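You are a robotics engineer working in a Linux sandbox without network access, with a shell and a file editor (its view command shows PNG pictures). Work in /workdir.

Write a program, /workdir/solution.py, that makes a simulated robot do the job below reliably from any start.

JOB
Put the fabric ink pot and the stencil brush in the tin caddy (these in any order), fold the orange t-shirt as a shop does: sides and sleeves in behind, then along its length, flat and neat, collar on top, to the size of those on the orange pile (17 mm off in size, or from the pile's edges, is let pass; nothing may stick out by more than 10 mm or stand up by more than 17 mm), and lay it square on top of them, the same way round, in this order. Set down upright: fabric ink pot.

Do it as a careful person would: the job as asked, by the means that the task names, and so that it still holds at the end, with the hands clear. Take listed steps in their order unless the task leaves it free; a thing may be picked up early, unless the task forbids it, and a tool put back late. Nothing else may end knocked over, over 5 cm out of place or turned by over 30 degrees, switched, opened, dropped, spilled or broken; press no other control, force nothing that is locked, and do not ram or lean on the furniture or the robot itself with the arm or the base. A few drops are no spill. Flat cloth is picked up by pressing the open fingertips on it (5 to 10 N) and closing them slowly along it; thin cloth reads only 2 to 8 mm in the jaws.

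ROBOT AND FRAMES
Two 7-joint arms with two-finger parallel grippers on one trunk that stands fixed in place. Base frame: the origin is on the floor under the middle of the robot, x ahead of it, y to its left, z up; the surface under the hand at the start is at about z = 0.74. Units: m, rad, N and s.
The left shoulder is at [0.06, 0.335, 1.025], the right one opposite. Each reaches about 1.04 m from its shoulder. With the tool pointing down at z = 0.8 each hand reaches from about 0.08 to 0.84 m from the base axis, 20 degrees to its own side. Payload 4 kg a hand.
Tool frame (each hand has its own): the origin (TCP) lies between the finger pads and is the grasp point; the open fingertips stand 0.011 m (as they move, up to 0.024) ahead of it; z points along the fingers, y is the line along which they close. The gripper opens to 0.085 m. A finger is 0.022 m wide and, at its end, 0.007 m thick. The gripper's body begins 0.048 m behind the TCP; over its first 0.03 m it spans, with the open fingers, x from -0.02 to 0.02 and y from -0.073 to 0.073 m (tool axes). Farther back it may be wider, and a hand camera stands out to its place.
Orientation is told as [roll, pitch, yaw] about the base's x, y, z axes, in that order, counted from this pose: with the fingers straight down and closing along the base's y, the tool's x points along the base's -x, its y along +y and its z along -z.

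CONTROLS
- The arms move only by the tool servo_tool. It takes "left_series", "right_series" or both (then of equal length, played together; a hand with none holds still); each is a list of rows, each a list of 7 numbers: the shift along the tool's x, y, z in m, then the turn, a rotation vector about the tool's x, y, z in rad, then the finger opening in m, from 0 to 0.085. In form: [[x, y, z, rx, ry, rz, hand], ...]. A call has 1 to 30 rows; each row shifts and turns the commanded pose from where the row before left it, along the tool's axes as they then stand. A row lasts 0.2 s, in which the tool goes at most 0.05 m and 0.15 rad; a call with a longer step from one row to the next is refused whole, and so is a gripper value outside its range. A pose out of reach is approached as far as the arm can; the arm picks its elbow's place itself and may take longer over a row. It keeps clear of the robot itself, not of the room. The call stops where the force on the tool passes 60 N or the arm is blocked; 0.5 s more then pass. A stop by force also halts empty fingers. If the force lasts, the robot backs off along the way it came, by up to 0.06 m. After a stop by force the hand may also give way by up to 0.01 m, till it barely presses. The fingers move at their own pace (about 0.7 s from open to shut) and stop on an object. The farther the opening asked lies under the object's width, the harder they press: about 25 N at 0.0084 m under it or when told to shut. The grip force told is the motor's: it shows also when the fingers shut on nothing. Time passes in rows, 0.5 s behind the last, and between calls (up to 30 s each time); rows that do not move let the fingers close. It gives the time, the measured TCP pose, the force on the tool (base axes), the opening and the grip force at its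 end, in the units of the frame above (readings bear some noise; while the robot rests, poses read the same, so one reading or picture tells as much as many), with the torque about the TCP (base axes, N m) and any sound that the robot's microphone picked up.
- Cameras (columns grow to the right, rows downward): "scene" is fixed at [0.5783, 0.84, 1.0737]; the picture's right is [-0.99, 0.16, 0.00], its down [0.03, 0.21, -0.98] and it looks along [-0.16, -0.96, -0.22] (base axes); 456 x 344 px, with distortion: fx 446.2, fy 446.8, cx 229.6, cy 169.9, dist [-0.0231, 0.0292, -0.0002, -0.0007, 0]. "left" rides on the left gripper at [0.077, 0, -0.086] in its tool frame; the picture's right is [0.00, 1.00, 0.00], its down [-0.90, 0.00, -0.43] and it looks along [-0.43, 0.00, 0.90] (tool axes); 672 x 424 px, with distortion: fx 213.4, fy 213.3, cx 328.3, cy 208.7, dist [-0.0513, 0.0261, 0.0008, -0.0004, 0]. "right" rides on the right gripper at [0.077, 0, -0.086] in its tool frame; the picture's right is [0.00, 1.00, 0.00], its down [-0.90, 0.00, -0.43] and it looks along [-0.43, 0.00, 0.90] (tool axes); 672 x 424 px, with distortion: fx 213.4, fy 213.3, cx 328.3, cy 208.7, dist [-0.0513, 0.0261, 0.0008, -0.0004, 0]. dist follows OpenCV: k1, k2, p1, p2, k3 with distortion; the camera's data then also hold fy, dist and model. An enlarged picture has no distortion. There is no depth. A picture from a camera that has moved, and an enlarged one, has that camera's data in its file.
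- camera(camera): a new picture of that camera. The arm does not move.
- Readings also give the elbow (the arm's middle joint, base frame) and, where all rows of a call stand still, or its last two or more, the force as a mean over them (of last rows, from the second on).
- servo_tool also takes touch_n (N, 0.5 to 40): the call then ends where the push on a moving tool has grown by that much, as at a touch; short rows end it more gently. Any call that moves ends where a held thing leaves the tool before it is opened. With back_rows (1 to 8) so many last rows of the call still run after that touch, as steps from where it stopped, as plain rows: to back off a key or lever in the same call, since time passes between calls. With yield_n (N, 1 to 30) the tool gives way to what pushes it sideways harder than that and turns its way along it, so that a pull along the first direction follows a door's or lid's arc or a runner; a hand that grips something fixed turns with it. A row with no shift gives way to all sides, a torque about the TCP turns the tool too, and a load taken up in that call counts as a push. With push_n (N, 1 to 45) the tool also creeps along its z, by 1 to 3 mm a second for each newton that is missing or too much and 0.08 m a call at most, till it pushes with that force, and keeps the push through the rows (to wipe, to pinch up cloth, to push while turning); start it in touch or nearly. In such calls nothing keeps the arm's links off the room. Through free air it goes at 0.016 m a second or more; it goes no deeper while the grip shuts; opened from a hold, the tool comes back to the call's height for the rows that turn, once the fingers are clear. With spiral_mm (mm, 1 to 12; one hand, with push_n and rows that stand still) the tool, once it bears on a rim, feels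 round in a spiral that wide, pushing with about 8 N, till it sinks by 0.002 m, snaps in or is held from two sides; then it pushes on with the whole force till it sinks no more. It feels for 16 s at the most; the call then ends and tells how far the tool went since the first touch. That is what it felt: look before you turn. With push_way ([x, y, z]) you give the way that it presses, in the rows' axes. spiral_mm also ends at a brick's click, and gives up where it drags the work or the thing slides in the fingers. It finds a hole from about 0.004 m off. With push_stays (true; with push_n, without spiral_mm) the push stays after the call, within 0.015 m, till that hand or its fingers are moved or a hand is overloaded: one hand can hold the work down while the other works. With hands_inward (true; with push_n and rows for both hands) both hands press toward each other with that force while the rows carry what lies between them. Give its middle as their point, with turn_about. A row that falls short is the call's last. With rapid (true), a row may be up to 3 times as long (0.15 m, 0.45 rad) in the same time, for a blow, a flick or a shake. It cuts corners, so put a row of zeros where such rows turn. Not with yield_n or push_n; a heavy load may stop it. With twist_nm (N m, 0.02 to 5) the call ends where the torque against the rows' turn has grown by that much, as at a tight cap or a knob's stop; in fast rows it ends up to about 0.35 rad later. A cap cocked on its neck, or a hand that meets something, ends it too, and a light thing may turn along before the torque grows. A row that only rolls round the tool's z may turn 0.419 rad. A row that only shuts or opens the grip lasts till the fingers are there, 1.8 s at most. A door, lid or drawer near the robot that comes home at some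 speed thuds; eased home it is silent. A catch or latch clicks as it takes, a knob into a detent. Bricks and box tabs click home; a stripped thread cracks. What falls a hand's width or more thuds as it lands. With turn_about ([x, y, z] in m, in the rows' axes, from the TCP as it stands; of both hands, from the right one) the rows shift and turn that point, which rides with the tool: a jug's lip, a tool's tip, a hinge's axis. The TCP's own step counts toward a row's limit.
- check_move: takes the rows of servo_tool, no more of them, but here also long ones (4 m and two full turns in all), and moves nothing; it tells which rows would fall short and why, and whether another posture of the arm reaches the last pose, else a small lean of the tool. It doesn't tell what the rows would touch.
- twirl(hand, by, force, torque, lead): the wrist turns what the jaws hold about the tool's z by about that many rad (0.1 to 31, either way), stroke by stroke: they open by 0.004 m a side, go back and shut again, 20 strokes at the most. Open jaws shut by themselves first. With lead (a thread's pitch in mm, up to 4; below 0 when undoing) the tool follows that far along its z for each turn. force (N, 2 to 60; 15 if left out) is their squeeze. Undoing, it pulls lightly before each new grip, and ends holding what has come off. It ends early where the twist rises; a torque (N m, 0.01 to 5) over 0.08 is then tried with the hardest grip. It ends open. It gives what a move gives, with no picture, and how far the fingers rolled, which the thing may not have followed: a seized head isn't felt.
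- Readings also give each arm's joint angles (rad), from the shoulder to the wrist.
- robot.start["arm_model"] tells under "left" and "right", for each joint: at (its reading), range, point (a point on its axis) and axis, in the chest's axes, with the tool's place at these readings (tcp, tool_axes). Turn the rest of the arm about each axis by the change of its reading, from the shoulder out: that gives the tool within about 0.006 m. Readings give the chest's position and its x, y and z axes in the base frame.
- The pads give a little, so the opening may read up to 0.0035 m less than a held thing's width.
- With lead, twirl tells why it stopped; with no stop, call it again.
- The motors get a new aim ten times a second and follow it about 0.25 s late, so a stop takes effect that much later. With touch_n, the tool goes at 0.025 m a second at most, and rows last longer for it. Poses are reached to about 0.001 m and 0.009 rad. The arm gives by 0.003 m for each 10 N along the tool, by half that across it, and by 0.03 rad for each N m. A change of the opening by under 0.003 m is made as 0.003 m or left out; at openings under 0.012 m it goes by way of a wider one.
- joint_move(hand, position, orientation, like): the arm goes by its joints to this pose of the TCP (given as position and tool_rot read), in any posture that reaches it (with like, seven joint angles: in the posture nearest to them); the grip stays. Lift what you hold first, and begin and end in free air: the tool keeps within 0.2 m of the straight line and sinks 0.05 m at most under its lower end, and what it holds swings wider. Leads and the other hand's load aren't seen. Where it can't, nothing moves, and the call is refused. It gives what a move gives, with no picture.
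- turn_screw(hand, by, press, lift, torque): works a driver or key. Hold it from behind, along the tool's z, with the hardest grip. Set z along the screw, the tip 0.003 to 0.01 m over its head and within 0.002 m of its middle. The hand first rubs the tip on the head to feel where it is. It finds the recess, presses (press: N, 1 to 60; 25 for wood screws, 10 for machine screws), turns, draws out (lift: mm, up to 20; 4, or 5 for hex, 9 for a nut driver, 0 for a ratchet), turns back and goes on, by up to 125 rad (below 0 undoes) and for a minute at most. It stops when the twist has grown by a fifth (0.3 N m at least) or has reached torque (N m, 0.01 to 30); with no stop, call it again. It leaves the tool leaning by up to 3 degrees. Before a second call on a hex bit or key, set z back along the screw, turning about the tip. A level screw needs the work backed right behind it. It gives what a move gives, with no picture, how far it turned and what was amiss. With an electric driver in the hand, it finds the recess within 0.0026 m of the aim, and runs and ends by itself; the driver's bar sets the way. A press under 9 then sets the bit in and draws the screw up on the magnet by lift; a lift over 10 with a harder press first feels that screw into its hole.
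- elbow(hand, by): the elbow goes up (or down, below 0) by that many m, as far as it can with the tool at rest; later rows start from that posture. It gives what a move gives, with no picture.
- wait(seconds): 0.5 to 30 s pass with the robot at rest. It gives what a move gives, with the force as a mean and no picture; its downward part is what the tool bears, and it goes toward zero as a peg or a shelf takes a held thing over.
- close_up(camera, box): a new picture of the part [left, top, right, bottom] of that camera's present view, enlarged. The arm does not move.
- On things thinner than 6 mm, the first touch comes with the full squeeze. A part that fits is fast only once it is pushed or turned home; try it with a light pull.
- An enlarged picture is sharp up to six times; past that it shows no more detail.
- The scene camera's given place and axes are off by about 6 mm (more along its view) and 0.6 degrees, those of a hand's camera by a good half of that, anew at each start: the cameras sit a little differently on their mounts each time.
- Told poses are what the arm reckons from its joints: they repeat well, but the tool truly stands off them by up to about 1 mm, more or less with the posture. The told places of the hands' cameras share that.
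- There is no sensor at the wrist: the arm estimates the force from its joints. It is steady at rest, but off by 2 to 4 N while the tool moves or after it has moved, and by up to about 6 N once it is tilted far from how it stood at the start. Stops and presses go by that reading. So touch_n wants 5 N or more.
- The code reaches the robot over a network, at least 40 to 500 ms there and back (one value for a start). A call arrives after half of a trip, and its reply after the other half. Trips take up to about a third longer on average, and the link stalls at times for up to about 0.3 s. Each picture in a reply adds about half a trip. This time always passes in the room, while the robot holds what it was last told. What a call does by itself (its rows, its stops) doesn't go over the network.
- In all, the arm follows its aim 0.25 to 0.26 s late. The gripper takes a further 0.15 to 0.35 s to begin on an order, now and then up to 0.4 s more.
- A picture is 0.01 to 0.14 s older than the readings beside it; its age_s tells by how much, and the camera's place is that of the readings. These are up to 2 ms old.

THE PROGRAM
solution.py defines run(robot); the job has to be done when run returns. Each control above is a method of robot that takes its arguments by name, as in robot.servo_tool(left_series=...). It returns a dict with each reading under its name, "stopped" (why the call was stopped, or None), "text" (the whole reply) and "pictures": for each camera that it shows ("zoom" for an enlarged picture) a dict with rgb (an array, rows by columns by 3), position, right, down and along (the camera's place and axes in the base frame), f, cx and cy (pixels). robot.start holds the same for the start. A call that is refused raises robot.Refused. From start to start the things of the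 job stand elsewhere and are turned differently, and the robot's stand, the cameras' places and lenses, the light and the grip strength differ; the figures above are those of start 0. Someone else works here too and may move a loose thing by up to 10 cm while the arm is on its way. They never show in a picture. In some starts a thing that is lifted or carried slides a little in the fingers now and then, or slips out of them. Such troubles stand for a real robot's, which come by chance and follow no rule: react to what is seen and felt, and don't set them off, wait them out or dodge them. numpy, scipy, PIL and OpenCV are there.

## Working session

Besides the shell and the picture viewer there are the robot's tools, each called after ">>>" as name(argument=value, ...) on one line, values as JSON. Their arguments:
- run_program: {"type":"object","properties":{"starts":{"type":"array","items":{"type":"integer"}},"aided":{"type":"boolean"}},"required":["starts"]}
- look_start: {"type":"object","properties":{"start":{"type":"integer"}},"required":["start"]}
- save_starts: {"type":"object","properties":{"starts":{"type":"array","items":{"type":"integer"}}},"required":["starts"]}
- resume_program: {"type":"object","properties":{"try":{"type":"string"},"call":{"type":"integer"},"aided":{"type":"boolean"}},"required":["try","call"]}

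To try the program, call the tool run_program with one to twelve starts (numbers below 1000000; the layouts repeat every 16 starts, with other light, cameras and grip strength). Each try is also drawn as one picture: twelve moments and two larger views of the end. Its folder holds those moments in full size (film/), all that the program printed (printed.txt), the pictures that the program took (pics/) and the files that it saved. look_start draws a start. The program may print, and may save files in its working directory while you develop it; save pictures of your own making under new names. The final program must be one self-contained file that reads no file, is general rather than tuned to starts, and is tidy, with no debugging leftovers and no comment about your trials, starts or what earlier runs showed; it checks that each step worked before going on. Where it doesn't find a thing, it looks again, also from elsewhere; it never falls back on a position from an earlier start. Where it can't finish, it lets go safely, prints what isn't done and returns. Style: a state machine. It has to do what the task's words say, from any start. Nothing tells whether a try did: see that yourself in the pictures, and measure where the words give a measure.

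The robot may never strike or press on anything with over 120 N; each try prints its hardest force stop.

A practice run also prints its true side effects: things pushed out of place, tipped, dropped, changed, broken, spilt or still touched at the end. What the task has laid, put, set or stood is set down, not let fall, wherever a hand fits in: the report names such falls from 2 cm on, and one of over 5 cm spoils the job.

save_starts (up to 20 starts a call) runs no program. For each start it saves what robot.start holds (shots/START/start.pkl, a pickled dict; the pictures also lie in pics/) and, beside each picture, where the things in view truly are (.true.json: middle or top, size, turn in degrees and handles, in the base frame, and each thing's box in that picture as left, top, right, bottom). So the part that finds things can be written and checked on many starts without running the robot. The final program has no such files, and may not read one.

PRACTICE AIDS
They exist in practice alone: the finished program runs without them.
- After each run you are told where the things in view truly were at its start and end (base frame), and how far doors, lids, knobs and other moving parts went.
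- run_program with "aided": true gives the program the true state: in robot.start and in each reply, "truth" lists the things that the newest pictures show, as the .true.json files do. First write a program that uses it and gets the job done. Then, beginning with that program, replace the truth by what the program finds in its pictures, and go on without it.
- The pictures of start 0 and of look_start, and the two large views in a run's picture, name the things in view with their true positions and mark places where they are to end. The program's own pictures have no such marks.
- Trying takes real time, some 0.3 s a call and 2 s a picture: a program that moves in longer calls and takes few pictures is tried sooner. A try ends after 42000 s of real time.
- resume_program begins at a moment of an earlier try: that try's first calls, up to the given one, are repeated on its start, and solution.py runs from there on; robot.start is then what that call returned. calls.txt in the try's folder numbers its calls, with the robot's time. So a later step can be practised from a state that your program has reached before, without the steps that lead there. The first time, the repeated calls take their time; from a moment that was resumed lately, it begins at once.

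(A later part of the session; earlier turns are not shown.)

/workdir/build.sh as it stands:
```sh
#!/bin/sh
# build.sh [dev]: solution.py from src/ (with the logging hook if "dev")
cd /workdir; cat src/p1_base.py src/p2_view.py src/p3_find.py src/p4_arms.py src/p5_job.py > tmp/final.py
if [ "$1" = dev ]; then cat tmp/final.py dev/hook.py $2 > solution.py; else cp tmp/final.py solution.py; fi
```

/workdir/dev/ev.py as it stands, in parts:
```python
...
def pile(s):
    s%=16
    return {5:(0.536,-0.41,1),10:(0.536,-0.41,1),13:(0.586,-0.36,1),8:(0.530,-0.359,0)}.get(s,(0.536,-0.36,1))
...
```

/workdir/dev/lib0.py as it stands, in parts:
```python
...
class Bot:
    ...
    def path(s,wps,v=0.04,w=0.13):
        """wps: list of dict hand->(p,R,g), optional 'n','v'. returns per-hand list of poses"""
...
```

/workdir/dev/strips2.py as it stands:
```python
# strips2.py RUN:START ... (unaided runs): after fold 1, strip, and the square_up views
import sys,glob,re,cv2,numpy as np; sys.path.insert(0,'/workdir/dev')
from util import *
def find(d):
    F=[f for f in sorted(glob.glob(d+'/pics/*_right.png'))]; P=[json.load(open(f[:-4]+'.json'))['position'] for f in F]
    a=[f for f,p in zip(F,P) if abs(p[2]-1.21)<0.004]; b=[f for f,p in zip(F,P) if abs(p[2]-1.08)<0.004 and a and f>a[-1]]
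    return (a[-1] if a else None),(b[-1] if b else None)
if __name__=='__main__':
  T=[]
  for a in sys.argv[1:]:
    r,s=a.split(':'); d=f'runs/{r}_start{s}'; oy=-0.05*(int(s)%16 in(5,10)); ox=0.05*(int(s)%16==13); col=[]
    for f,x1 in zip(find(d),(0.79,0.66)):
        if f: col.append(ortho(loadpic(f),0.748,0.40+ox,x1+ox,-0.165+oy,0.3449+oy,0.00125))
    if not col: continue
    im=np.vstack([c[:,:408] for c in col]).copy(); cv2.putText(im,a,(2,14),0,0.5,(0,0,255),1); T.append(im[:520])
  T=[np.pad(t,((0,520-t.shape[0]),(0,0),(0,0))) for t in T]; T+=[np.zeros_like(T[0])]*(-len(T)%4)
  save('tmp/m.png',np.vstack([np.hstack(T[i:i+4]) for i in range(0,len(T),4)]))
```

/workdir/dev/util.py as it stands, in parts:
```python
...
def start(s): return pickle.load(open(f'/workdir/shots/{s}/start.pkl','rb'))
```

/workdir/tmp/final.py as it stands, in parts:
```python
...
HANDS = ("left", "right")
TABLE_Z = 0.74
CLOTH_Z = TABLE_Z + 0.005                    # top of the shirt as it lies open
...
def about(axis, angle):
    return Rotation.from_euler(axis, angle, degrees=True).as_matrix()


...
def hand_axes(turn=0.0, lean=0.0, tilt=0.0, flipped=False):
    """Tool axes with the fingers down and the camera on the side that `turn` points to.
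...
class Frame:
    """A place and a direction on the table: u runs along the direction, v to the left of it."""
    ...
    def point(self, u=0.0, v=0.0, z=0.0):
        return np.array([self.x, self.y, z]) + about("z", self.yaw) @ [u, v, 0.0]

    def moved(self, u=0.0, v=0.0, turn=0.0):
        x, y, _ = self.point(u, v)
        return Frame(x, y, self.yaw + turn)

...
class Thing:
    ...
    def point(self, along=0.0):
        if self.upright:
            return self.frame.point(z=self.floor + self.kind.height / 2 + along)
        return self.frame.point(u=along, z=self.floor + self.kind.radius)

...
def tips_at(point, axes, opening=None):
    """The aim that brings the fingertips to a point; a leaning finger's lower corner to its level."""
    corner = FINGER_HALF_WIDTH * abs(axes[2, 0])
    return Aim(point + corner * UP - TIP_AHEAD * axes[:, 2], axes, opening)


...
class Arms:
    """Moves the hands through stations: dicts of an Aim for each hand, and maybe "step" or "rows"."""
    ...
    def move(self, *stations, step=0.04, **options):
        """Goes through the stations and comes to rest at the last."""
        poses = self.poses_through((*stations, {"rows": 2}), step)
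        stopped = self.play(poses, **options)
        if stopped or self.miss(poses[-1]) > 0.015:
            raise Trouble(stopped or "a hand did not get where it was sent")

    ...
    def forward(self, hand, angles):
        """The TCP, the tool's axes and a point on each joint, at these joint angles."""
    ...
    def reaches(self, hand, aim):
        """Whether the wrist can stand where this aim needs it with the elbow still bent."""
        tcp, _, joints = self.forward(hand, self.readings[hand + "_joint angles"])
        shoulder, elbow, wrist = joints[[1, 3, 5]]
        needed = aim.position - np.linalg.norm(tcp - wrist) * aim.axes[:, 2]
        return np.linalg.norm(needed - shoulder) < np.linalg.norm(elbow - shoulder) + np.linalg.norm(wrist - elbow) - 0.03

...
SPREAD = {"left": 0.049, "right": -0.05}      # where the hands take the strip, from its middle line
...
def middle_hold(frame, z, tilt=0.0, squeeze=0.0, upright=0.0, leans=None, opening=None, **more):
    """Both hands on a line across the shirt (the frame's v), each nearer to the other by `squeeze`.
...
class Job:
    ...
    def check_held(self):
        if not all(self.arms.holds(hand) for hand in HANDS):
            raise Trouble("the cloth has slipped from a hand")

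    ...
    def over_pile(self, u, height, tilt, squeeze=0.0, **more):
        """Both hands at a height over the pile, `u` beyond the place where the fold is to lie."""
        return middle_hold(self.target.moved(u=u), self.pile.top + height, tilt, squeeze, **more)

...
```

```bash
cd /workdir && ls shots | head -5; ls shots | wc -l; ls shots/205/pics shots/205; python3 - <<'E'
import json,glob
for s in (200,205,213,221):
    for f in sorted(glob.glob(f'shots/{s}/pics/*scene*.true.json')):
        d=json.load(open(f))
        things=d if isinstance(d,list) else d.get('things',d)
        print(s, s%16)
        for t in things:
            print('   ',str(t)[:230])
E
grep -h "measure_strip\|measure_shirt" runs/04[12]_start*/log.txt | cut -c1-150 | head -60
```

```text
0
1
10
11
12
106
shots/205:
pics
start.pkl

shots/205/pics:
000_left.json
000_left.png
000_left.true.json
000_right.json
000_right.png
000_right.true.json
000_scene.json
000_scene.png
000_scene.true.json
200 8
    {'name': 'fabric ink pot', 'centre': [0.526, -0.217, 0.766], 'size': [0.048, 0.048, 0.052], 'yaw': -81.0, 'tilt': 0, 'foot_top_z': [0.74, 0.792], 'box': [181, 150, 200, 174]}
    {'name': 'tin caddy', 'top': [0.735, -0.365, 0.743], 'size': [0.156, 0.106], 'yaw': -90.0}
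    {'name': 'stencil brush', 'centre': [0.608, 0.306, 0.752], 'size': [0.024, 0.024, 0.094], 'yaw': 137.0, 'tilt': 90, 'foot_top_z': [0.74, 0.764], 'box': [170, 276, 230, 307]}
    {'name': 'orange t-shirt', 'centre': [0.646, -0.005, 0.742], 'corners': [[0.761, -0.258, 0.743], [0.761, 0.247, 0.743], [0.415, 0.161, 0.742], [0.415, -0.172, 0.742]], 'top_z': 0.748, 'own_corners': [[0.415, 0.161, 0.742], [0.415,
    {'name': 'folded orange t-shirt', 'centre': [0.53, -0.359, 0.771], 'size': [0.189, 0.229, 0.021], 'yaw': -90.0, 'tilt': 0, 'foot_top_z': [0.761, 0.782], 'box': [140, 132, 221, 159]}
    {'name': 'folded orange t-shirt', 'centre': [0.528, -0.368, 0.75], 'size': [0.189, 0.229, 0.021], 'yaw': -93.0, 'tilt': 0, 'foot_top_z': [0.738, 0.762], 'box': [144, 147, 222, 164]}
    {'name': 'checked napkin', 'centre': [0.607, 0.469, 0.76], 'corners': [[0.7, 0.426, 0.743], [0.706, 0.527, 0.741], [0.493, 0.545, 0.741], [0.492, 0.408, 0.745]], 'top_z': 0.815, 'own_corners': [[0.706, 0.527, 0.741], [0.653, 0.406
205 13
    {'name': 'fabric ink pot', 'centre': [0.578, -0.208, 0.766], 'size': [0.048, 0.048, 0.052], 'yaw': -85.0, 'tilt': 0, 'foot_top_z': [0.74, 0.792], 'box': [188, 159, 204, 178]}
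    {'name': 'tin caddy', 'top': [0.785, -0.365, 0.743], 'size': [0.156, 0.106], 'yaw': -90.0}
    {'name': 'stencil brush', 'centre': [0.535, 0.265, 0.752], 'size': [0.024, 0.024, 0.094], 'yaw': -17.0, 'tilt': 90, 'foot_top_z': [0.74, 0.764], 'box': [200, 257, 241, 271]}
    {'name': 'orange t-shirt', 'centre': [0.696, -0.005, 0.742], 'corners': [[0.811, -0.258, 0.743], [0.811, 0.247, 0.743], [0.465, 0.161, 0.742], [0.465, -0.172, 0.742]], 'top_z': 0.748, 'own_corners': [[0.465, 0.161, 0.742], [0.465,
    {'name': 'folded orange t-shirt', 'centre': [0.586, -0.36, 0.771], 'size': [0.189, 0.229, 0.021], 'yaw': -89.0, 'tilt': 0, 'foot_top_z': [0.761, 0.782], 'box': [161, 136, 225, 162]}
    {'name': 'folded orange t-shirt', 'centre': [0.585, -0.368, 0.75], 'size': [0.189, 0.229, 0.021], 'yaw': -91.0, 'tilt': 0, 'foot_top_z': [0.738, 0.762], 'box': [163, 146, 226, 166]}
    {'name': 'tin caddy', 'centre': [0.785, -0.365, 0.755], 'size': [0.17, 0.12, 0.03], 'yaw': -90.0, 'tilt': 0, 'foot_top_z': [0.74, 0.77], 'box': [117, 141, 155, 169]}
    {'name': 'checked napkin', 'centre': [0.657, 0.469, 0.76], 'corners': [[0.75, 0.426, 0.743], [0.756, 0.527, 0.741], [0.543, 0.545, 0.741], [0.542, 0.408, 0.745]], 'top_z': 0.815, 'own_corners': [[0.756, 0.527, 0.741], [0.703, 0.40
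213 5
    {'name': 'fabric ink pot', 'centre': [0.499, -0.257, 0.766], 'size': [0.048, 0.048, 0.052], 'yaw': -91.0, 'tilt': 0, 'foot_top_z': [0.74, 0.792], 'box': [178, 172, 198, 198]}
    {'name': 'tin caddy', 'top': [0.735, -0.415, 0.743], 'size': [0.156, 0.106], 'yaw': -90.0}
    {'name': 'stencil brush', 'centre': [0.542, 0.18, 0.787], 'size': [0.024, 0.024, 0.094], 'yaw': -120.0, 'tilt': 0, 'foot_top_z': [0.74, 0.834], 'box': [216, 255, 232, 312]}
    {'name': 'orange t-shirt', 'centre': [0.646, -0.055, 0.742], 'corners': [[0.761, -0.308, 0.743], [0.761, 0.197, 0.743], [0.415, 0.111, 0.742], [0.415, -0.222, 0.742]], 'top_z': 0.748, 'own_corners': [[0.415, 0.111, 0.742], [0.415,
    {'name': 'folded orange t-shirt', 'centre': [0.536, -0.41, 0.771], 'size': [0.189, 0.229, 0.021], 'yaw': -89.0, 'tilt': 0, 'foot_top_z': [0.761, 0.782], 'box': [119, 148, 207, 182]}
    {'name': 'folded orange t-shirt', 'centre': [0.535, -0.418, 0.75], 'size': [0.189, 0.229, 0.021], 'yaw': -91.0, 'tilt': 0, 'foot_top_z': [0.738, 0.762], 'box': [122, 167, 208, 188]}
    {'name': 'tin caddy', 'centre': [0.735, -0.415, 0.755], 'size': [0.17, 0.12, 0.03], 'yaw': -90.0, 'tilt': 0, 'foot_top_z': [0.74, 0.77], 'box': [62, 159, 114, 198]}
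221 13
    {'name': 'fabric ink pot', 'centre': [0.578, -0.208, 0.766], 'size': [0.048, 0.048, 0.052], 'yaw': -85.0, 'tilt': 0, 'foot_top_z': [0.74, 0.792], 'box': [172, 163, 191, 189]}
    {'name': 'tin caddy', 'top': [0.785, -0.365, 0.743], 'size': [0.156, 0.106], 'yaw': -90.0}
    {'name': 'stencil brush', 'centre': [0.535, 0.266, 0.752], 'size': [0.024, 0.024, 0.094], 'yaw': -17.0, 'tilt': 90, 'foot_top_z': [0.74, 0.764], 'box': [129, 288, 190, 317]}
    {'name': 'orange t-shirt', 'centre': [0.696, -0.005, 0.742], 'corners': [[0.811, -0.257, 0.743], [0.811, 0.247, 0.743], [0.465, 0.162, 0.742], [0.465, -0.171, 0.742]], 'top_z': 0.748, 'own_corners': [[0.465, 0.162, 0.742], [0.465,
    {'name': 'folded orange t-shirt', 'centre': [0.586, -0.36, 0.771], 'size': [0.189, 0.229, 0.021], 'yaw': -89.0, 'tilt': 0, 'foot_top_z': [0.761, 0.782], 'box': [144, 142, 228, 168]}
    {'name': 'folded orange t-shirt', 'centre': [0.585, -0.368, 0.75], 'size': [0.189, 0.229, 0.021], 'yaw': -91.0, 'tilt': 0, 'foot_top_z': [0.738, 0.762], 'box': [148, 152, 230, 176]}
    {'name': 'checked napkin', 'centre': [0.657, 0.469, 0.76], 'corners': [[0.75, 0.426, 0.743], [0.756, 0.527, 0.741], [0.543, 0.545, 0.741], [0.542, 0.408, 0.745]], 'top_z': 0.815, 'own_corners': [[0.756, 0.527, 0.741], [0.702, 0.40
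    {'name': 'tin caddy', 'centre': [0.785, -0.365, 0.755], 'size': [0.17, 0.12, 0.03], 'yaw': -90.0, 'tilt': 0, 'foot_top_z': [0.74, 0.77], 'box': [88, 144, 146, 173]}
    = measure_shirt (0.6394,-0.0065,-0.0) 0.4442x0.3281 top 0.745
    = measure_strip (0.5179,0.1036,92.9) 0.4337x0.1743 top 0.745
    = measure_shirt (0.6384,-0.0064,-0.1) 0.4387x0.3239 top 0.745
    = measure_strip (0.5249,0.1019,91.3) 0.4353x0.1810 top 0.745
    = measure_shirt (0.6380,-0.0560,0.4) 0.4415x0.3259 top 0.745
    = measure_strip (0.5185,0.0516,92.9) 0.4355x0.1650 top 0.745
    = measure_shirt (0.6398,-0.0061,0.1) 0.4413x0.3252 top 0.745
    = measure_strip (0.5305,0.1000,87.2) 0.4363x0.1713 top 0.745
    = measure_shirt (0.6393,-0.0066,0.2) 0.4399x0.3237 top 0.745
    = measure_strip (0.5206,0.0932,89.2) 0.4382x0.1726 top 0.745
    = measure_shirt (0.6882,-0.0051,-0.0) 0.4432x0.3287 top 0.745
    = measure_strip (0.5663,0.1023,90.1) 0.4338x0.1811 top 0.745
    = measure_shirt (0.6391,-0.0057,0.2) 0.4441x0.3281 top 0.745
    = measure_strip (0.5222,0.1011,90.2) 0.4351x0.1632 top 0.745
    = measure_shirt (0.6418,-0.0071,0.0) 0.4427x0.3257 top 0.745
    = measure_strip (0.5263,0.0984,88.5) 0.4428x0.1707 top 0.745
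    = measure_shirt (0.6367,-0.0053,-0.1) 0.4389x0.3256 top 0.745
    = measure_strip (0.5203,0.1055,91.2) 0.4330x0.1706 top 0.745
    = measure_shirt (0.6399,-0.0051,0.4) 0.4440x0.3280 top 0.745
    = measure_strip (0.5175,0.0977,91.4) 0.4366x0.1710 top 0.745
    = measure_shirt (0.6399,-0.0056,0.1) 0.4410x0.3242 top 0.745
    = measure_strip (0.5191,0.1088,92.9) 0.4357x0.1751 top 0.745
    = measure_shirt (0.6395,-0.0065,0.1) 0.4403x0.3241 top 0.745
    = measure_strip (0.5193,0.1026,91.4) 0.4379x0.1708 top 0.745
    = measure_shirt (0.6386,-0.0045,0.1) 0.4425x0.3277 top 0.745
    = measure_strip (0.5199,0.0993,90.8) 0.4365x0.1744 top 0.745
    = measure_shirt (0.6393,-0.0561,0.0) 0.4418x0.3279 top 0.745
    = measure_strip (0.5141,0.0473,90.7) 0.4429x0.1650 top 0.745
    = measure_shirt (0.6377,-0.0065,-0.2) 0.4418x0.3263 top 0.745
    = measure_strip (0.5172,0.1035,91.8) 0.4360x0.1770 top 0.745
    = measure_shirt (0.6397,-0.0065,-0.1) 0.4408x0.3249 top 0.745
    = measure_strip (0.5210,0.0969,92.0) 0.4317x0.1712 top 0.745
    = measure_shirt (0.6392,-0.0061,0.2) 0.4398x0.3229 top 0.745
    = measure_strip (0.5199,0.1048,92.7) 0.4370x0.1689 top 0.745
    = measure_shirt (0.6402,-0.0057,0.2) 0.4422x0.3257 top 0.745
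    = measure_strip (0.5227,0.1019,91.5) 0.4360x0.1704 top 0.745
    = measure_shirt (0.6382,-0.0520,0.8) 0.4421x0.3260 top 0.745
    = measure_strip (0.5120,0.0627,96.0) 0.4354x0.1764 top 0.745
    = measure_shirt (0.6388,-0.0076,-0.2) 0.4425x0.3254 top 0.745
    = measure_strip (0.5293,0.0991,89.7) 0.4347x0.1719 top 0.745
    = measure_shirt (0.6386,-0.0070,0.0) 0.4403x0.3248 top 0.745
    = measure_strip (0.5231,0.0980,88.9) 0.4363x0.1648 top 0.745
    = measure_shirt (0.6903,-0.0070,0.1) 0.4427x0.3266 top 0.745
    = measure_strip (0.5754,0.1017,90.7) 0.4358x0.1692 top 0.745
    = measure_shirt (0.6375,-0.0053,0.2) 0.4411x0.3251 top 0.745
    = measure_strip (0.5097,0.1014,92.1) 0.4319x0.1700 top 0.745
    = measure_shirt (0.6396,-0.0058,0.0) 0.4458x0.3297 top 0.745
    = measure_strip (0.5204,0.0984,92.5) 0.4354x0.1646 top 0.745
```

View /workdir/tmp/m.png

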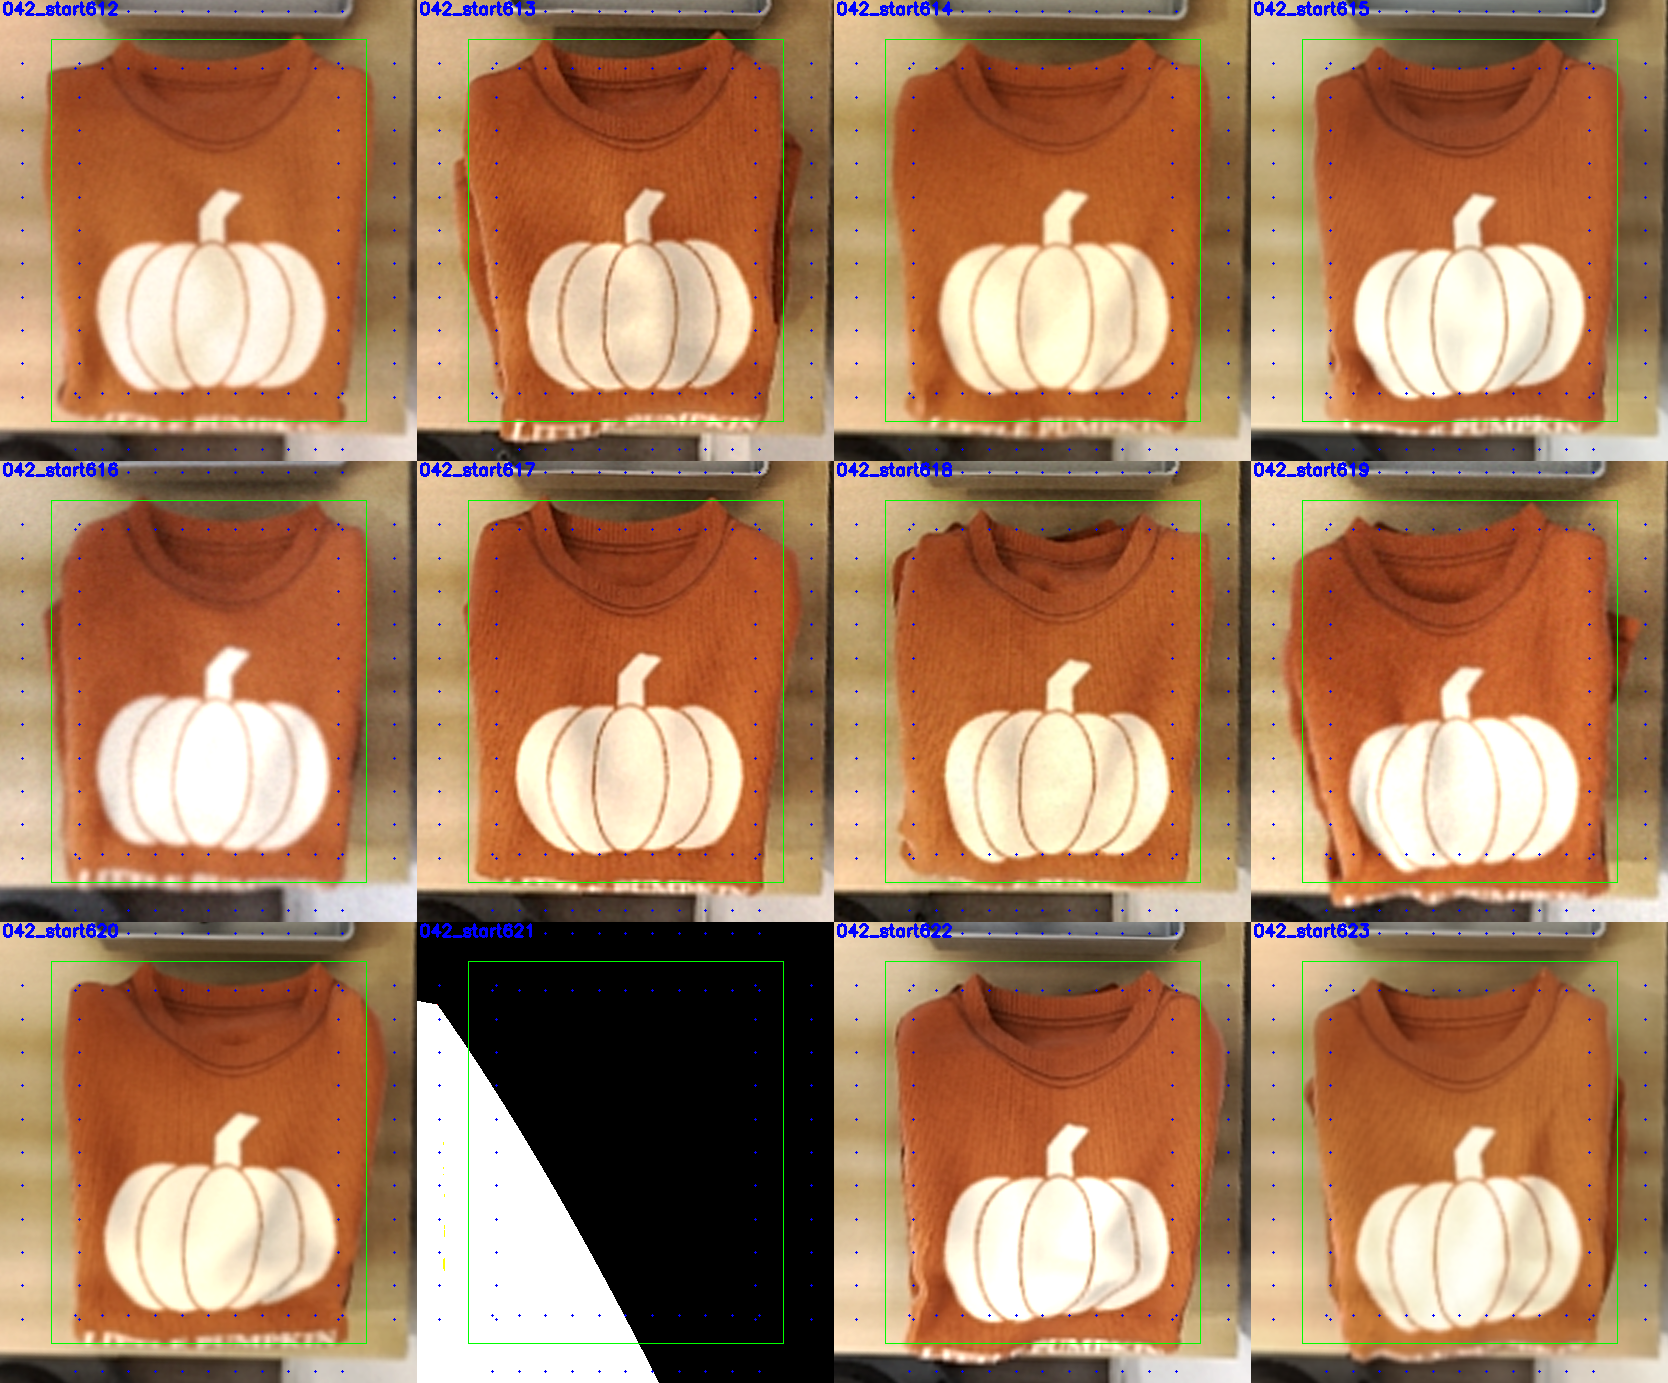

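```bash
cd /workdir && ./build.sh && cat dev/offline.py | head -80; cat > tmp/reach.py <<'E'
import sys,pickle; sys.path.insert(0,'.')
import numpy as np, solution as S
class R:
    Refused=Exception
for s in (200,205,221,237,253,269):
    r=R(); r.start=pickle.load(open(f'shots/{s}/start.pkl','rb'))
    a=S.Arms(r)
    tcp,_,j=a.forward('right',a.readings['right_joint angles']); sh,el,wr=j[[1,3,5]]
    full=np.linalg.norm(el-sh)+np.linalg.norm(wr-el)
    print(s,s%16,'shoulder',sh.round(3),'full',round(full,3),'wrist-tcp',round(np.linalg.norm(tcp-wr),3))
    x=0.575 if s%16==13 else 0.525
    for run in (0.455,0.43,0.405,0.38):
        out=[]
        for up in (7,15):
            for z in (0.11,0.05,0.011):
                aim=S.middle_hold(S.Frame(x,-0.36+run-0.028,90.7),0.74+z,upright=up)['right']
                out.append(full-np.linalg.norm(aim.position-np.linalg.norm(tcp-wr)*aim.axes[:,2]-sh))
        print('   ',run,np.round(out,3))
    if s>205: break
E
python3 tmp/reach.py
```

```text
# kinematic dry run of the final program with stubbed perception: python3 dev/offline.py 0 5 13 ...
import sys,json; sys.path.insert(0,'/workdir/dev')
from sim import *
def dry(n,verbose=1,patch=None,extra=''):
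    G={'__name__':'__main__'}; exec(open('/workdir/tmp/final.py').read()+extra,G); Frame,Panel,Thing=G['Frame'],G['Panel'],G['Thing']
    T={t['name']+str(t['centre'][2]>0.76 if 'fold' in t['name'] else ''):t for c in('scene','left','right') for t in json.load(open(f'/workdir/shots/{n}/pics/000_{c}.true.json'))['things'] if 'centre' in t}
    px,py,_=T['folded orange t-shirtTrue']['centre']; sx,sy,_=T['orange t-shirt']['centre']; ox,oy=sx-0.646,sy+0.005
    f=Fake(n,verbose); f.wall=-0.51+oy; job=G['Job'](f); A=job.arms
    rect=lambda x0,x1,y0,y1: G['convex'](np.array([[x0,y0],[x1,y0],[x1,y1],[x0,y1]]))
    things={K:Thing(K,Frame(*T[K.name]['centre'][:2],T[K.name]['yaw']),T[K.name]['tilt']<45) for K in(G['POT'],G['BRUSH'])}
    if patch: patch(G,things)
    class V:
        def cloth_outlines(s,z): return [(rect(0.415+ox,0.86+ox,-0.2+oy,0.19+oy),1),(rect(px-.11,px+.11,py-.0925,py+.0925),1)]
        def cloth_at(s,p,z):
            if p[1]<py+0.1: return s.cloth_outlines(z)[1][0]
            return rect(0.427+ox,(0.68 if f.tag=='pinch_second_side' else 0.612)+ox,-0.22+oy+G.get('ROOM',-0.01),0.225+oy+G.get('ROOM',-0.01))
    A.look=lambda h: V()
    G['find_caddy']=lambda *a: G['replace'](G['CADDY'],frame=Frame(0.735+ox,-0.365+oy)); G['fit_mounts']=lambda *a:({},0); G['height_of_cloth']=lambda *a:0.772
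    if 'overhang=lambda' not in extra: G['overhang']=lambda *a: 0.0
    G['measure_shirt']=lambda o: Panel(Frame(0.6375+ox,-0.005+oy),0.445,0.33)
    G['find_thing']=lambda K,*a: things[K]; G['sag_of']=lambda *a: 0.0
    A.width=lambda h: A.asked[h]+(0.011 if A.asked[h]>0 and job.grip and f.tag in('take','carry_across','carry_to_caddy','set_down') else 0.0075 if A.asked[h]==0 else 0)
    st=job.survey; seq=[]
    while st:
        f.tag=st.__name__
        if f.tag=='set_down': things[job.thing.kind]=job.thing
        if f.tag=='take': seq.append(f'{job.grip.hand[0]}{job.grip.turn:.0f}/{job.grip.lean}')
        try: st=st()
        except G['Trouble'] as e: print('TROUBLE',f.tag,e); break
    print('layout',n,'t=%.0f'%f.t,seq)
if __name__=='__main__':
    for n in sys.argv[1:]: dry(int(n))
200 8 shoulder [ 0.059 -0.335  1.025] full 0.735 wrist-tcp 0.31
    0.455 [0.071 0.082 0.087 0.035 0.046 0.05 ]
    0.43 [0.085 0.097 0.102 0.049 0.06  0.064]
    0.405 [0.1   0.112 0.117 0.062 0.074 0.078]
    0.38 [0.113 0.126 0.131 0.075 0.087 0.091]
205 13 shoulder [ 0.058 -0.335  1.025] full 0.735 wrist-tcp 0.31
    0.455 [ 0.032  0.042  0.047 -0.006  0.005  0.009]
    0.43 [0.046 0.057 0.061 0.008 0.018 0.022]
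    0.405 [0.059 0.07  0.075 0.02  0.031 0.035]
    0.38 [0.072 0.083 0.088 0.032 0.043 0.048]
221 13 shoulder [ 0.058 -0.335  1.025] full 0.735 wrist-tcp 0.31
    0.455 [ 0.031  0.042  0.047 -0.006  0.004  0.009]
    0.43 [0.045 0.056 0.061 0.007 0.018 0.022]
    0.405 [0.059 0.07  0.075 0.02  0.031 0.035]
    0.38 [0.071 0.083 0.088 0.032 0.043 0.047]
```

```bash
cd /workdir && cat > tmp/e.py <<'E'
import sys; sys.path.insert(0,'dev'); from ed import *
job('''FIRST_FOLD = (0.005, -0.008) ''','''FIRST_FOLD = (0.005, -0.015) ''')
job('''STRIP = (0.008, -0.016) ''','''STRIP = (0.008, -0.028) ''')
job('''SPREAD = {"left": 0.049, "right": -0.05}      # where the hands take the strip, from its middle line
SQUEEZE = 0.01                   # how far each comes in while it hangs, so that its sides stay shut
TOE_IN = (260, -400)             # by how much their leans change with that, in degrees a metre
RUN_UP = 0.455                   # from the pile's middle to that of the strip, sideways
BRISK = {"step": 0.045, "turn": 0.148}        # rows nearly as long as the robot takes them
LET_PASS = 0.017                 # off the pile's size or its edges
PILE_RIM = 0.004                 # the pile's rounded edges lie this much beyond what is seen of them
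''','''RUN_UPS = (0.455, 0.43, 0.405, 0.38)          # from the pile's middle to that of the strip: the first within reach
BRISK = {"step": 0.045, "turn": 0.148}        # rows nearly as long as the robot takes them
LET_PASS = 0.017                 # off the pile's size or its edges
PILE_RIM = 0.004                 # the pile's rounded edges lie this much beyond what is seen of them

# Stances of the hands across the strip: place from its middle line, lean to the left, and turn.
# The left hand leans more, so that its camera clears the right hand.
PINCHING = np.array([(0.049, 28, 0), (-0.05, -6, 0)])
LAYING = np.array([(0.049, 43, 0), (-0.05, 9, 0)])           # clear of what stands right of the pile
HANGING = np.array([(0.039, 45.6, 12), (-0.04, 5, -12)])     # cups the cloth, so that its sides stay shut
PATTING = np.array([(0.072, 42, 0), (-0.073, 20, 0)])
''')
job('''def middle_hold(frame, z, tilt=0.0, squeeze=0.0, upright=0.0, leans=None, opening=None, **more):
    """Both hands on a line across the shirt (the frame's v), each nearer to the other by `squeeze`.

    Both lean to the left, the left one more, to clear each other and what stands right of the pile;
    `upright` takes as much off both leans.
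    """
    places = {hand: frame.point(v=v - squeeze * np.sign(v), z=z) for hand, v in SPREAD.items()}
    leans = leans or np.array([43, 9]) - upright + squeeze * np.array(TOE_IN)
    return {**{hand: tips_at(places[hand], hand_axes(frame.yaw - 90, lean, tilt), opening)
               for hand, lean in zip(HANDS, leans)}, **more}
''','''def middle_hold(frame, z, tilt, stance, opening=None, **more):
    """Both hands in a stance on a line across the shirt (the frame's v)."""
    across = about("z", frame.yaw - 90) @ about("x", tilt)
    return {**{hand: tips_at(frame.point(v=v, z=z), across @ hand_axes(turn, lean), opening)
               for hand, (v, lean, turn) in zip(HANDS, stance)}, **more}


def partly(stance, share):
    """The stance that lies a share of the way from LAYING to another."""
    return LAYING + share * (stance - LAYING)
''')
job('''        aside = self.pile.frame.y + RUN_UP - hem.y
''','''        for run_up in RUN_UPS:
            aside = self.pile.frame.y + run_up - hem.y
            self.laid_at = hem.moved(0.105, aside, turn=90)
            if self.arms.reaches("right", middle_hold(self.laid_at.moved(-0.01), CLOTH_Z, 0, PINCHING)["right"]):
                break
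''')
job('''        self.laid_at = hem.moved(0.105, aside, turn=90)
        return self.pinch_second_side''','''        return self.pinch_second_side''')
job('''middle_hold(self.crease, TABLE_Z + z, upright=7)''','''middle_hold(self.crease, TABLE_Z + z, 0, PINCHING)''')
job('''        way = ((crease.moved(-0.02), 0.066, 0), (crease.moved(-0.08), 0.11, 0), (crease.moved(-0.14, -0.003, 4), 0.12, 0),
               (pile.moved(0.022, 0.19, 102), 0.12, -5), (pile.moved(0.04, 0.11, 94), 0.125, -12),
               (pile.moved(0.04, 0.04, 84), 0.14, -18), (pile.moved(0.035, 0.0, 80), 0.155, -20),
               (pile.moved(0.03, -0.024, 78), 0.168, -21))
        self.arms.move(*(middle_hold(frame, TABLE_Z + z, tilt, upright=7 - index) for index, (frame, z, tilt) in enumerate(way)),
                       step=0.028)
        self.check_held()
        self.target = pile.moved(u=0.0165 - self.pile.length / 2, turn=0.5)
''','''        way = ((crease.moved(-0.02), 0.066, 0, 1.0), (crease.moved(-0.08), 0.11, 0, 0.93),
               (crease.moved(-0.14, -0.003, 4), 0.12, 0, 0.64), (pile.moved(0.022, 0.19, 102), 0.12, -5, 0.43),
               (pile.moved(0.04, 0.11, 94), 0.125, -12, 0.27), (pile.moved(0.04, 0.04, 84), 0.14, -18, 0.15),
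               (pile.moved(0.035, 0.0, 80), 0.155, -20, 0.07), (pile.moved(0.03, -0.024, 78), 0.168, -21, 0.0))
        self.arms.move(*(middle_hold(frame, TABLE_Z + z, tilt, partly(PINCHING, share)) for frame, z, tilt, share in way),
                       step=0.028)
        self.check_held()
        self.target = pile.moved(0.0165 - self.pile.length / 2, 0.0065, turn=0.5)
''')
job('''    def over_pile(self, u, height, tilt, squeeze=0.0, **more):''','''    def over_pile(self, u, height, tilt, stance=LAYING, **more):''')
job('''self.pile.top + height, tilt, squeeze, **more)''','''self.pile.top + height, tilt, stance, **more)''')
job('''        turning = [middle_hold(self.pile.frame.moved(*place), self.pile.top + height, tilt, squeeze, **BRISK)
                   for *place, height, tilt, squeeze in ((0.045, 0.002, 62, 0.21, -10, 0.6 * SQUEEZE),
                                                         (0.085, 0.008, 30, 0.222, 10, SQUEEZE))]
        self.arms.move(*turning, self.over_pile(0.2, 0.218, 26, SQUEEZE, **BRISK),
                       self.over_pile(0.155, 0.163, 24, 0.8 * SQUEEZE), self.over_pile(0.025, 0.043, 17, 0.1 * SQUEEZE),
                       self.over_pile(0.0, 0.02, 15), step=0.028)
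''','''        pile, top = self.pile.frame, self.pile.top
        self.arms.move(middle_hold(pile.moved(0.045, 0.002, 62), top + 0.21, -10, partly(HANGING, 0.6), **BRISK),
                       middle_hold(pile.moved(0.085, 0.011, 30), top + 0.222, 10, HANGING, **BRISK),
                       self.over_pile(0.2, 0.218, 26, HANGING, **BRISK),
                       self.over_pile(0.155, 0.163, 24, partly(HANGING, 0.8)),
                       self.over_pile(0.025, 0.043, 17, partly(HANGING, 0.1)), self.over_pile(0.0, 0.02, 15), step=0.028)
''')
job('''self.over_pile(0.008, height, 10, -0.023, leans=(42, 20), opening=0.02, **more)''','''self.over_pile(0.008, height, 10, PATTING, opening=0.02, **more)''')
E
python3 tmp/e.py && ./build.sh && python3 dev/offline.py 0 5 8 13 2>&1 | tail -30; cat build.sh; cat dev/hook.py; cat dev/judge.py; cat dev/fact.py
```

```text
  pinch_first_si t=136 arm=0.156 | l [ 0.2  1.1 -0.6  0.8  0.8  1.   2.5] r [ 0.9  0.7 -0.1  1.4  0.3  0.9 -1.1]
  draw_onto_pile t=212 arm=0.152 | l [ 0.9  1.  -0.7  1.   1.5  0.9 -1.9] r [ 0.1  0.7 -0.1  1.4  0.5  1.1 -0.5]
  turn_onto_pile t=218 arm=0.157 grip=0.018 rq6=0.125 | l [ 0.4  1.1 -0.9  1.6  1.9  0.3 -0.8] r [ 0.1  0.4  0.2  2.3  0.2  0.1 -1.7]
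  release        t=221 rq6=0.125 | l [ 0.4  1.1 -0.9  1.6  1.5  0.3 -0.4] r [ 0.4  0.5  0.5  2.2  0.4  0.3 -2. ]
layout 0 t=230 ['r90/15', 'r51/15']
  pinch_first_si t=135 arm=0.154 | l [ 0.3  1.2 -0.5  0.6  0.8  1.1  2.5] r [ 0.8  0.6 -0.1  1.6  0.3  0.8 -1.1]
  draw_onto_pile t=211 arm=0.138 | l [ 1.   1.1 -0.6  0.8  1.3  0.9 -1.7] r [-0.   0.6 -0.1  1.4  0.5  1.1 -0.5]
  turn_onto_pile t=217 arm=0.139 grip=0.018 rq6=0.120 | l [ 0.6  1.1 -0.8  1.4  1.6  0.3 -0.6] r [-0.1  0.4  0.2  2.3  0.1  0.1 -1.4]
  release        t=220 rq6=0.120 | l [ 0.5  1.1 -0.9  1.4  1.3  0.3 -0.2] r [ 0.2  0.5  0.5  2.2  0.4  0.3 -1.8]
layout 5 t=229 ['r90/15', 'r47/15']
  survey         t=10 wall=-0.504 | l [ 0.2  0.3 -0.4  1.4  0.1  1.5  2.5] r [ 0.4  0.3  0.   1.1  0.1  1.5 -0.4]
  pinch_first_si t=171 arm=0.156 | l [ 0.2  1.1 -0.6  0.8  0.8  1.   2.5] r [ 0.9  0.7 -0.1  1.4  0.3  0.9 -1.1]
  draw_onto_pile t=246 arm=0.152 | l [ 0.9  1.  -0.7  1.1  1.5  0.9 -1.9] r [ 0.1  0.6 -0.1  1.4  0.5  1.1 -0.6]
  turn_onto_pile t=252 arm=0.157 grip=0.018 rq6=0.114 | l [ 0.4  1.1 -0.9  1.6  1.9  0.4 -0.8] r [ 0.1  0.4  0.3  2.3  0.2  0.1 -1.7]
  release        t=255 rq6=0.114 | l [ 0.4  1.1 -0.8  1.6  1.5  0.2 -0.5] r [ 0.4  0.5  0.5  2.2  0.4  0.3 -2. ]
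layout 8 t=265 ['r90/15', 'l-43/15', 'r-25/15']
  pinch_first_si t=168 arm=0.145 | l [ 0.2  1.2 -0.5  0.6  0.8  1.   2.5] r [ 0.8  0.7 -0.1  1.4  0.4  0.9 -1.2]
  pinch_first_si t=170 arm=0.150 | l [ 0.2  1.3 -0.5  0.7  0.8  0.8  2.4] r [ 0.9  0.9 -0.1  1.5  0.4  0.7 -1.2]
  draw_onto_pile t=243 arm=0.148 | l [ 0.8  1.1 -0.6  0.9  1.4  0.8 -1.7] r [ 0.1  0.8 -0.1  1.2  0.5  1.2 -0.5]
  turn_onto_pile t=249 arm=0.142 grip=0.018 | l [ 0.4  1.1 -0.8  1.5  1.5  0.3 -0.3] r [ 0.1  0.5  0.2  2.2  0.2  0.2 -1.7]
layout 13 t=262 ['r90/15', 'l-17/15', 'r-25/15']
#!/bin/sh
# build.sh [dev]: solution.py from src/ (with the logging hook if "dev")
cd /workdir; cat src/p1_base.py src/p2_view.py src/p3_find.py src/p4_arms.py src/p5_job.py > tmp/final.py
if [ "$1" = dev ]; then cat tmp/final.py dev/hook.py $2 > solution.py; else cp tmp/final.py solution.py; fi


# ======================= dev hook
import time as _t, pickle as _pk
_T0=_t.time(); _N=[0]; STOP_AT=None; SHOTS=True
def LOG(*a): open('log.txt','a').write(' '.join(map(str,a))+'\n')
np.set_printoptions(precision=4,suppress=True,linewidth=200)
_call=Arms.call
def _logged(s,control,**k):
    _N[0]+=1
    try: r=_call(s,control,**k)
    except Trouble as e: LOG('   REFUSED',e); raise
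    d=s.readings; hs=[h for h in HANDS if h+'_series' in k or k.get('hand')==h]
    LOG(f"  [{_N[0]}] t={d['clock']:.1f} {control} {k.get('camera','')}",{a:k[a] for a in('touch_n','push_n') if a in k} or '',(r.get('stopped') or '')[:100])
    for h in hs: LOG('      ',h[0],np.round(d[h+'_position'],4),'F',d[h+'_wrist_force'],'w',d[h+'_grip_width'],'el',np.round(d[h+'_elbow'],2),'q',np.round(d[h+'_joint angles'],1))
    for l in r['text'].split('\n'):
        if 'reach' in l or 'sound' in l or 'short' in l: LOG('       !!',l[:200])
    return r
Arms.call=_logged
def TRUE(job,name,top=False):
    L=[t for t in job.arms.readings.get('truth') or [] if t['name']==name]
    return L[0] if L else None
def ZOOM(job,lo,hi,cam='scene'):
    p=job.arms.robot.start['pictures'][cam]; d=np.array([[x,y,z] for x in(lo[0],hi[0]) for y in(lo[1],hi[1]) for z in(lo[2],hi[2])])-p['position']; z=d@p['along']
    u=p['f']*(d@p['right'])/z+p['cx']; v=p['f']*(d@p['down'])/z+p['cy']; H,W=p['rgb'].shape[:2]
    job.arms.call('close_up',camera=cam,box=[int(max(0,u.min()-10)),int(max(0,v.min()-10)),int(min(W,u.max()+10)),int(min(H,v.max()+10))])
def _fmt(x):
    if isinstance(x,Frame): return f'({x.x:.4f},{x.y:.4f},{x.yaw:.1f})'
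    if isinstance(x,Panel): return f'{_fmt(x.frame)} {x.length:.4f}x{x.width:.4f} top {x.top:.3f}'
    if isinstance(x,Thing): return f'{x.kind.name} {_fmt(x.frame)} up={x.upright}'
    return str(x)
def _spy(name):
    f=globals()[name]
    def g(*a,**k):
        r=f(*a,**k); LOG('    =',name,_fmt(r)); return r
    globals()[name]=g
for _n in ('measure_shirt','measure_strip','measure_stack','find_caddy','find_thing','sag_of','height_of_cloth','fit_mounts'): _spy(_n)
def SHIRT(job,tag):
    t=TRUE(job,'orange t-shirt')
    if t: LOG('    TRUTH',tag,{k:t[k] for k in('corners','top_z','own_corners','neck') if k in t})
def _wrap(name):
    f=getattr(Job,name)
    def g(s):
        LOG(f'STATE {name} call={_N[0]} real={_t.time()-_T0:.0f}')
        if name==STOP_AT: return None
        _ST[0]=name
        if name=='take':
            t=TRUE(s,s.thing.kind.name); LOG('    TAKE',_fmt(s.thing),s.grip,t and (t['centre'],t['yaw']))
        if SHOTS and name in("inspect",) and "scene" in s.arms.robot.start["pictures"]:
            c=s.pile.frame.point(z=0.74)
            ZOOM(s,c+([0,-0.1,0.02] if name=='lay_on_pile' else [-0.15,-0.13,0]),c+([0.25,0.1,0.3] if name=='lay_on_pile' else [0.15,0.13,0.11]))
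        r=f(s)
        if name in('pinch_first_side','pinch_second_side','pinch_middle'): LOG('    PINCH',name,s.arms.width('left'),s.arms.width('right'))
        return r
    g.__name__=name; setattr(Job,name,g)
for _n in STATES if 'STATES' in globals() else ('survey locate approach take carry_across carry_to_caddy set_down check_caddy next_thing pinch_first_side fold_first_side pinch_second_side fold_second_side check_pile pinch_middle draw_onto_pile turn_onto_pile release inspect').split(): _wrap(_n)
import os as _os
def TICKET(name):
    for i in range(99):
        try: _os.mkdir(f'/workdir/tmp/tickets/{name}_{i}'); return i
        except FileExistsError: pass
import re as _re
def START(): return int(_re.search(r'start(\d+)',_os.getcwd()).group(1))
def RESUME(robot,run,holding=True):
    s=open(f'/workdir/runs/{run}_start{START()}/log.txt').read(); job=Job(robot)
    a=_re.findall(r'array\(\[(.*?)\]\)',s[s.index('= fit_mounts'):],_re.S)[:2]
    job.arms.mounts=dict(zip(HANDS,[np.array([float(v) for v in x.split(',')]) for x in a]))
    def panel(n):
        v=[float(x) for x in _re.findall(n+r' \((\S+),(\S+),(\S+)\) (\S+)x(\S+) top (\S+)',s)[0]]; return Panel(Frame(*v[:3]),*v[3:])
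    job.pile=panel('measure_stack'); job.shirt=panel('measure_shirt'); job.target=job.pile.frame; job.to_fetch=[]
    if holding: job.arms.asked={h:0.0 for h in HANDS}
    return job
_ST=['']
_cfa=Job.cloth_from_above
def _cfa2(s,*a,**k):
    try: return _cfa(s,*a,**k)
    finally:
        if _ST[0] in('pinch_second_side','pinch_middle','inspect'): SHIRT(s,_ST[0])
Job.cloth_from_above=_cfa2
def STATE(name):
    def d(f): f.__name__=name; setattr(Job,name,f); _wrap(name)
    return d
# judge.py RUN [starts] -> table + tmp/m.png ; works on unaided runs (mounts refitted from the survey pictures)
import sys,glob,os,pickle,cv2,numpy as np; sys.path.insert(0,'/workdir/dev')
from util import loadpic,save
from ev import pile
G={'__name__':'x'}; exec(''.join(open(f'/workdir/src/{p}.py').read() for p in('p1_base','p2_view','p3_find')),G); globals().update({k:v for k,v in G.items() if k[:2]!='__'})
def V(f,m=None): h='left' if 'left' in f.split('/')[-1] else 'right'; return View(h,loadpic(f),0.085,np.zeros(6) if m is None else m[h],colour_cast(loadpic(first(f,h))))
def first(f,h): return [g for g in hands(f.split('/pics')[0]) if h in g.split('/')[-1]][0]
def hands(d): return [f for f in sorted(glob.glob(d+'/pics/*.png')) if ('left' in f or 'right' in f) and '/000_' not in f]
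def mounts(d):
    if not os.path.exists(d+'/mounts.pkl'):
        vs=[V(f) for f in hands(d)[:4]]; P=[convex(o) for o,_ in vs[1].cloth_outlines(CLOTH_Z) if area(o)>0.015]
        pickle.dump(fit_mounts(vs,P[0])[0],open(d+'/mounts.pkl','wb'))
    return pickle.load(open(d+'/mounts.pkl','rb'))
def top(d,res=0.0006,z=0.797):
    s=int(d.split('start')[1]); P=Frame(*pile(s)); v=V(hands(d)[-1],mounts(d)); rgb=loadpic(hands(d)[-1])['rgb']
    us=np.arange(0.138,-0.138,-res); vs=np.arange(0.125,-0.125,-res); px=v.project(P.grid(us,vs,z)).astype(np.float32)
    im=cv2.remap(rgb,px[...,0],px[...,1],cv2.INTER_CUBIC); g=np.median(im[150:200,100:300,0]); im=np.clip(im*(175/g),0,255).astype(np.uint8)
    q=lambda u,w:(int(round((0.125-w)/res)),int(round((0.138-u)/res)))
    cv2.rectangle(im,q(.1145,.0945),q(-.1145,-.0945),(0,255,0),1)
    for e in(0.017,-0.017):
        for u in np.arange(-.1,.11,.02):
            for sg in(1,-1): cv2.circle(im,q(u,sg*(.0945+e)),1,(0,0,255),-1); cv2.circle(im,q(sg*(.1145+e),u*.8),1,(0,0,255),-1)
    cv2.putText(im,d.split('/')[-1],(2,14),0,0.55,(0,0,255),2)
    o=v.cloth_at(P.point(),z); return im,(None if o is None else P.local(convex(o))*1e3),v,P
def true_box(d,v,P):
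    # the shirt's magenta box in the film's right view
    f=cv2.imread(d+'/film.png')[600:,640:].astype(int); m=(f[...,0]>170)&(f[...,2]>170)&(f[...,1]<110)
    sc=400/424; x0=(640-672*sc)/2; c=v.project(P.point(z=0.797))*sc+[x0,0]; r=int(c[1]+25); cols=np.where(m[r-8:r+8].mean(0)>0.6)[0]
    L,R=cols[cols<c[0]],cols[cols>c[0]]
    if not len(L) or not len(R): return None
    L,R=L.max(),R.min(); rows=np.where(m[:,L+2:R-1].mean(1)>0.7)[0]; T,B=rows[rows<c[1]],rows[rows>c[1]]
    if not len(T) or not len(B): return None
    T,B=T.max(),B.min(); g=lambda x,y,z=0.792:P.local(v.ground([[(x+.5-x0)/sc-.5,(y+.5)/sc-.5]],z))[0]*1e3
    return g(L,c[1]-45)[1],g(R,c[1]-45)[1],g(c[0],T,0.785)[0],g(c[0],B,0.803)[0]
if __name__=='__main__':
    D=sorted(glob.glob(f'runs/{sys.argv[1]}_start*'),key=lambda s:int(s.split('start')[1]))
    if sys.argv[2:]: D=[d for d in D if d.split('start')[1] in sys.argv[2:]]
    T=[]
    for d in D:
        try: im,o,v,P=top(d)
        except Exception as e: print(d,'ERR',e); continue
        T.append(im); s='%-18s'%d[5:]
        if o is not None: s+=' outline L %+3.0f R %+3.0f far %+3.0f near %+3.0f size %3.0fx%3.0f'%(o[:,1].max()-94.5,-o[:,1].min()-94.5,o[:,0].max()-114.5,-o[:,0].min()-114.5,np.ptp(o[:,1]),np.ptp(o[:,0]))
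        b=true_box(d,v,P)
        if b: s+=' | box L %+3.0f R %+3.0f far %+3.0f near %+3.0f size %3.0fx%3.0f'%(b[0]-94.5,-b[1]-94.5,b[2]-114.5,-b[3]-114.5,b[0]-b[1],b[2]-b[3])
        print(s,'|',' / '.join(open(d+'/printed.txt').read().strip().split('\n'))[:150])
    T+=[np.zeros_like(T[0])]*(-len(T)%4)
    save('tmp/m.png',np.vstack([np.hstack(T[i:i+4]) for i in range(0,len(T),4)]))
# fact.py RUN... : responses per try + main effects (dev builds that log VAR {...})
import sys,glob,re,ast; sys.path.insert(0,'/workdir/dev')
from judge import *
from strips2 import find
def resp(d):
    if os.path.exists(d+'/resp.pkl'): return pickle.load(open(d+'/resp.pkl','rb'))
    s=open(d+'/log.txt').read(); var=ast.literal_eval(re.findall(r'VAR (\{.*\})',s)[0]); im,o,v,P=top(d); u,w=o.T
    t=ast.literal_eval(re.findall(r'TRUTH inspect (\{.*\})',s)[-1]); c=P.local(np.array(t['own_corners']))*1e3; n=P.local(np.array(t['neck']))*1e3
    st=[float(x) for x in re.findall(r'measure_strip \S+ (\S+)x(\S+)',s)[-1]]; held=[float(x)*1e3 for x in re.findall(r'HELD (\S+) (\S+)',s)[-1]]
    near=u<-85
    r=dict(W=np.ptp(w),L=w.max(),R=-w.min(),nL=w[near].max(),nR=-w[near].min(),far=u.max(),near=-u.min(),top=(t['top_z']-0.8)*1e3,neck=np.ravel(n)[1],hemL=c[0,1],hemR=-c[1,1],slR=c[2,1],slL=-c[3,1],strip=st[1]*1e3,hL=held[0],hR=held[1])
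    pickle.dump((var,r),open(d+'/resp.pkl','wb')); return var,r
if __name__=='__main__':
    X=[];Y=[]
    runs=[a for a in sys.argv[1:] if a[0]!='-']
    for k,r in enumerate(runs):
        for d in sorted(glob.glob(f'runs/{r}_start*'),key=lambda s:int(s.split('start')[1])):
            try: var,y=resp(d)
            except Exception as e: print(d,'ERR',repr(e)[:70]); continue
            if not X: print(' '*24+''.join('%6s'%k for k in y))
            X.append(list(var.values())); Y.append(list(y.values()))
            if k==len(runs)-1 and '-q' not in sys.argv: print('%-13s %-10s'%(d[5:],''.join(map(str,var.values())))+''.join('%6.0f'%x if i<14 else '%6.1f'%x for i,x in enumerate(y.values())))
    X=np.array(X,float); Y=np.array(Y); keep=X.std(0)>0; names=[n for n,k in zip(var,keep) if k]; A=np.c_[np.ones(len(X)),X[:,keep]]; B=np.linalg.lstsq(A,Y,rcond=None)[0]
    for n,b in zip(['base']+names,B): print('%-24s'%n+''.join('%6.1f'%x for x in b))
    sd=np.sqrt(((Y-A@B)**2).sum(0)/max(1,len(Y)-A.shape[1])); print('%-24s'%'resid sd'+''.join('%6.1f'%x for x in sd)); print('%-24s'%'se of effect'+''.join('%6.1f'%x for x in sd*2/np.sqrt(len(Y))))
    print('%-24s'%'mean'+''.join('%6.1f'%x for x in Y.mean(0)))
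```

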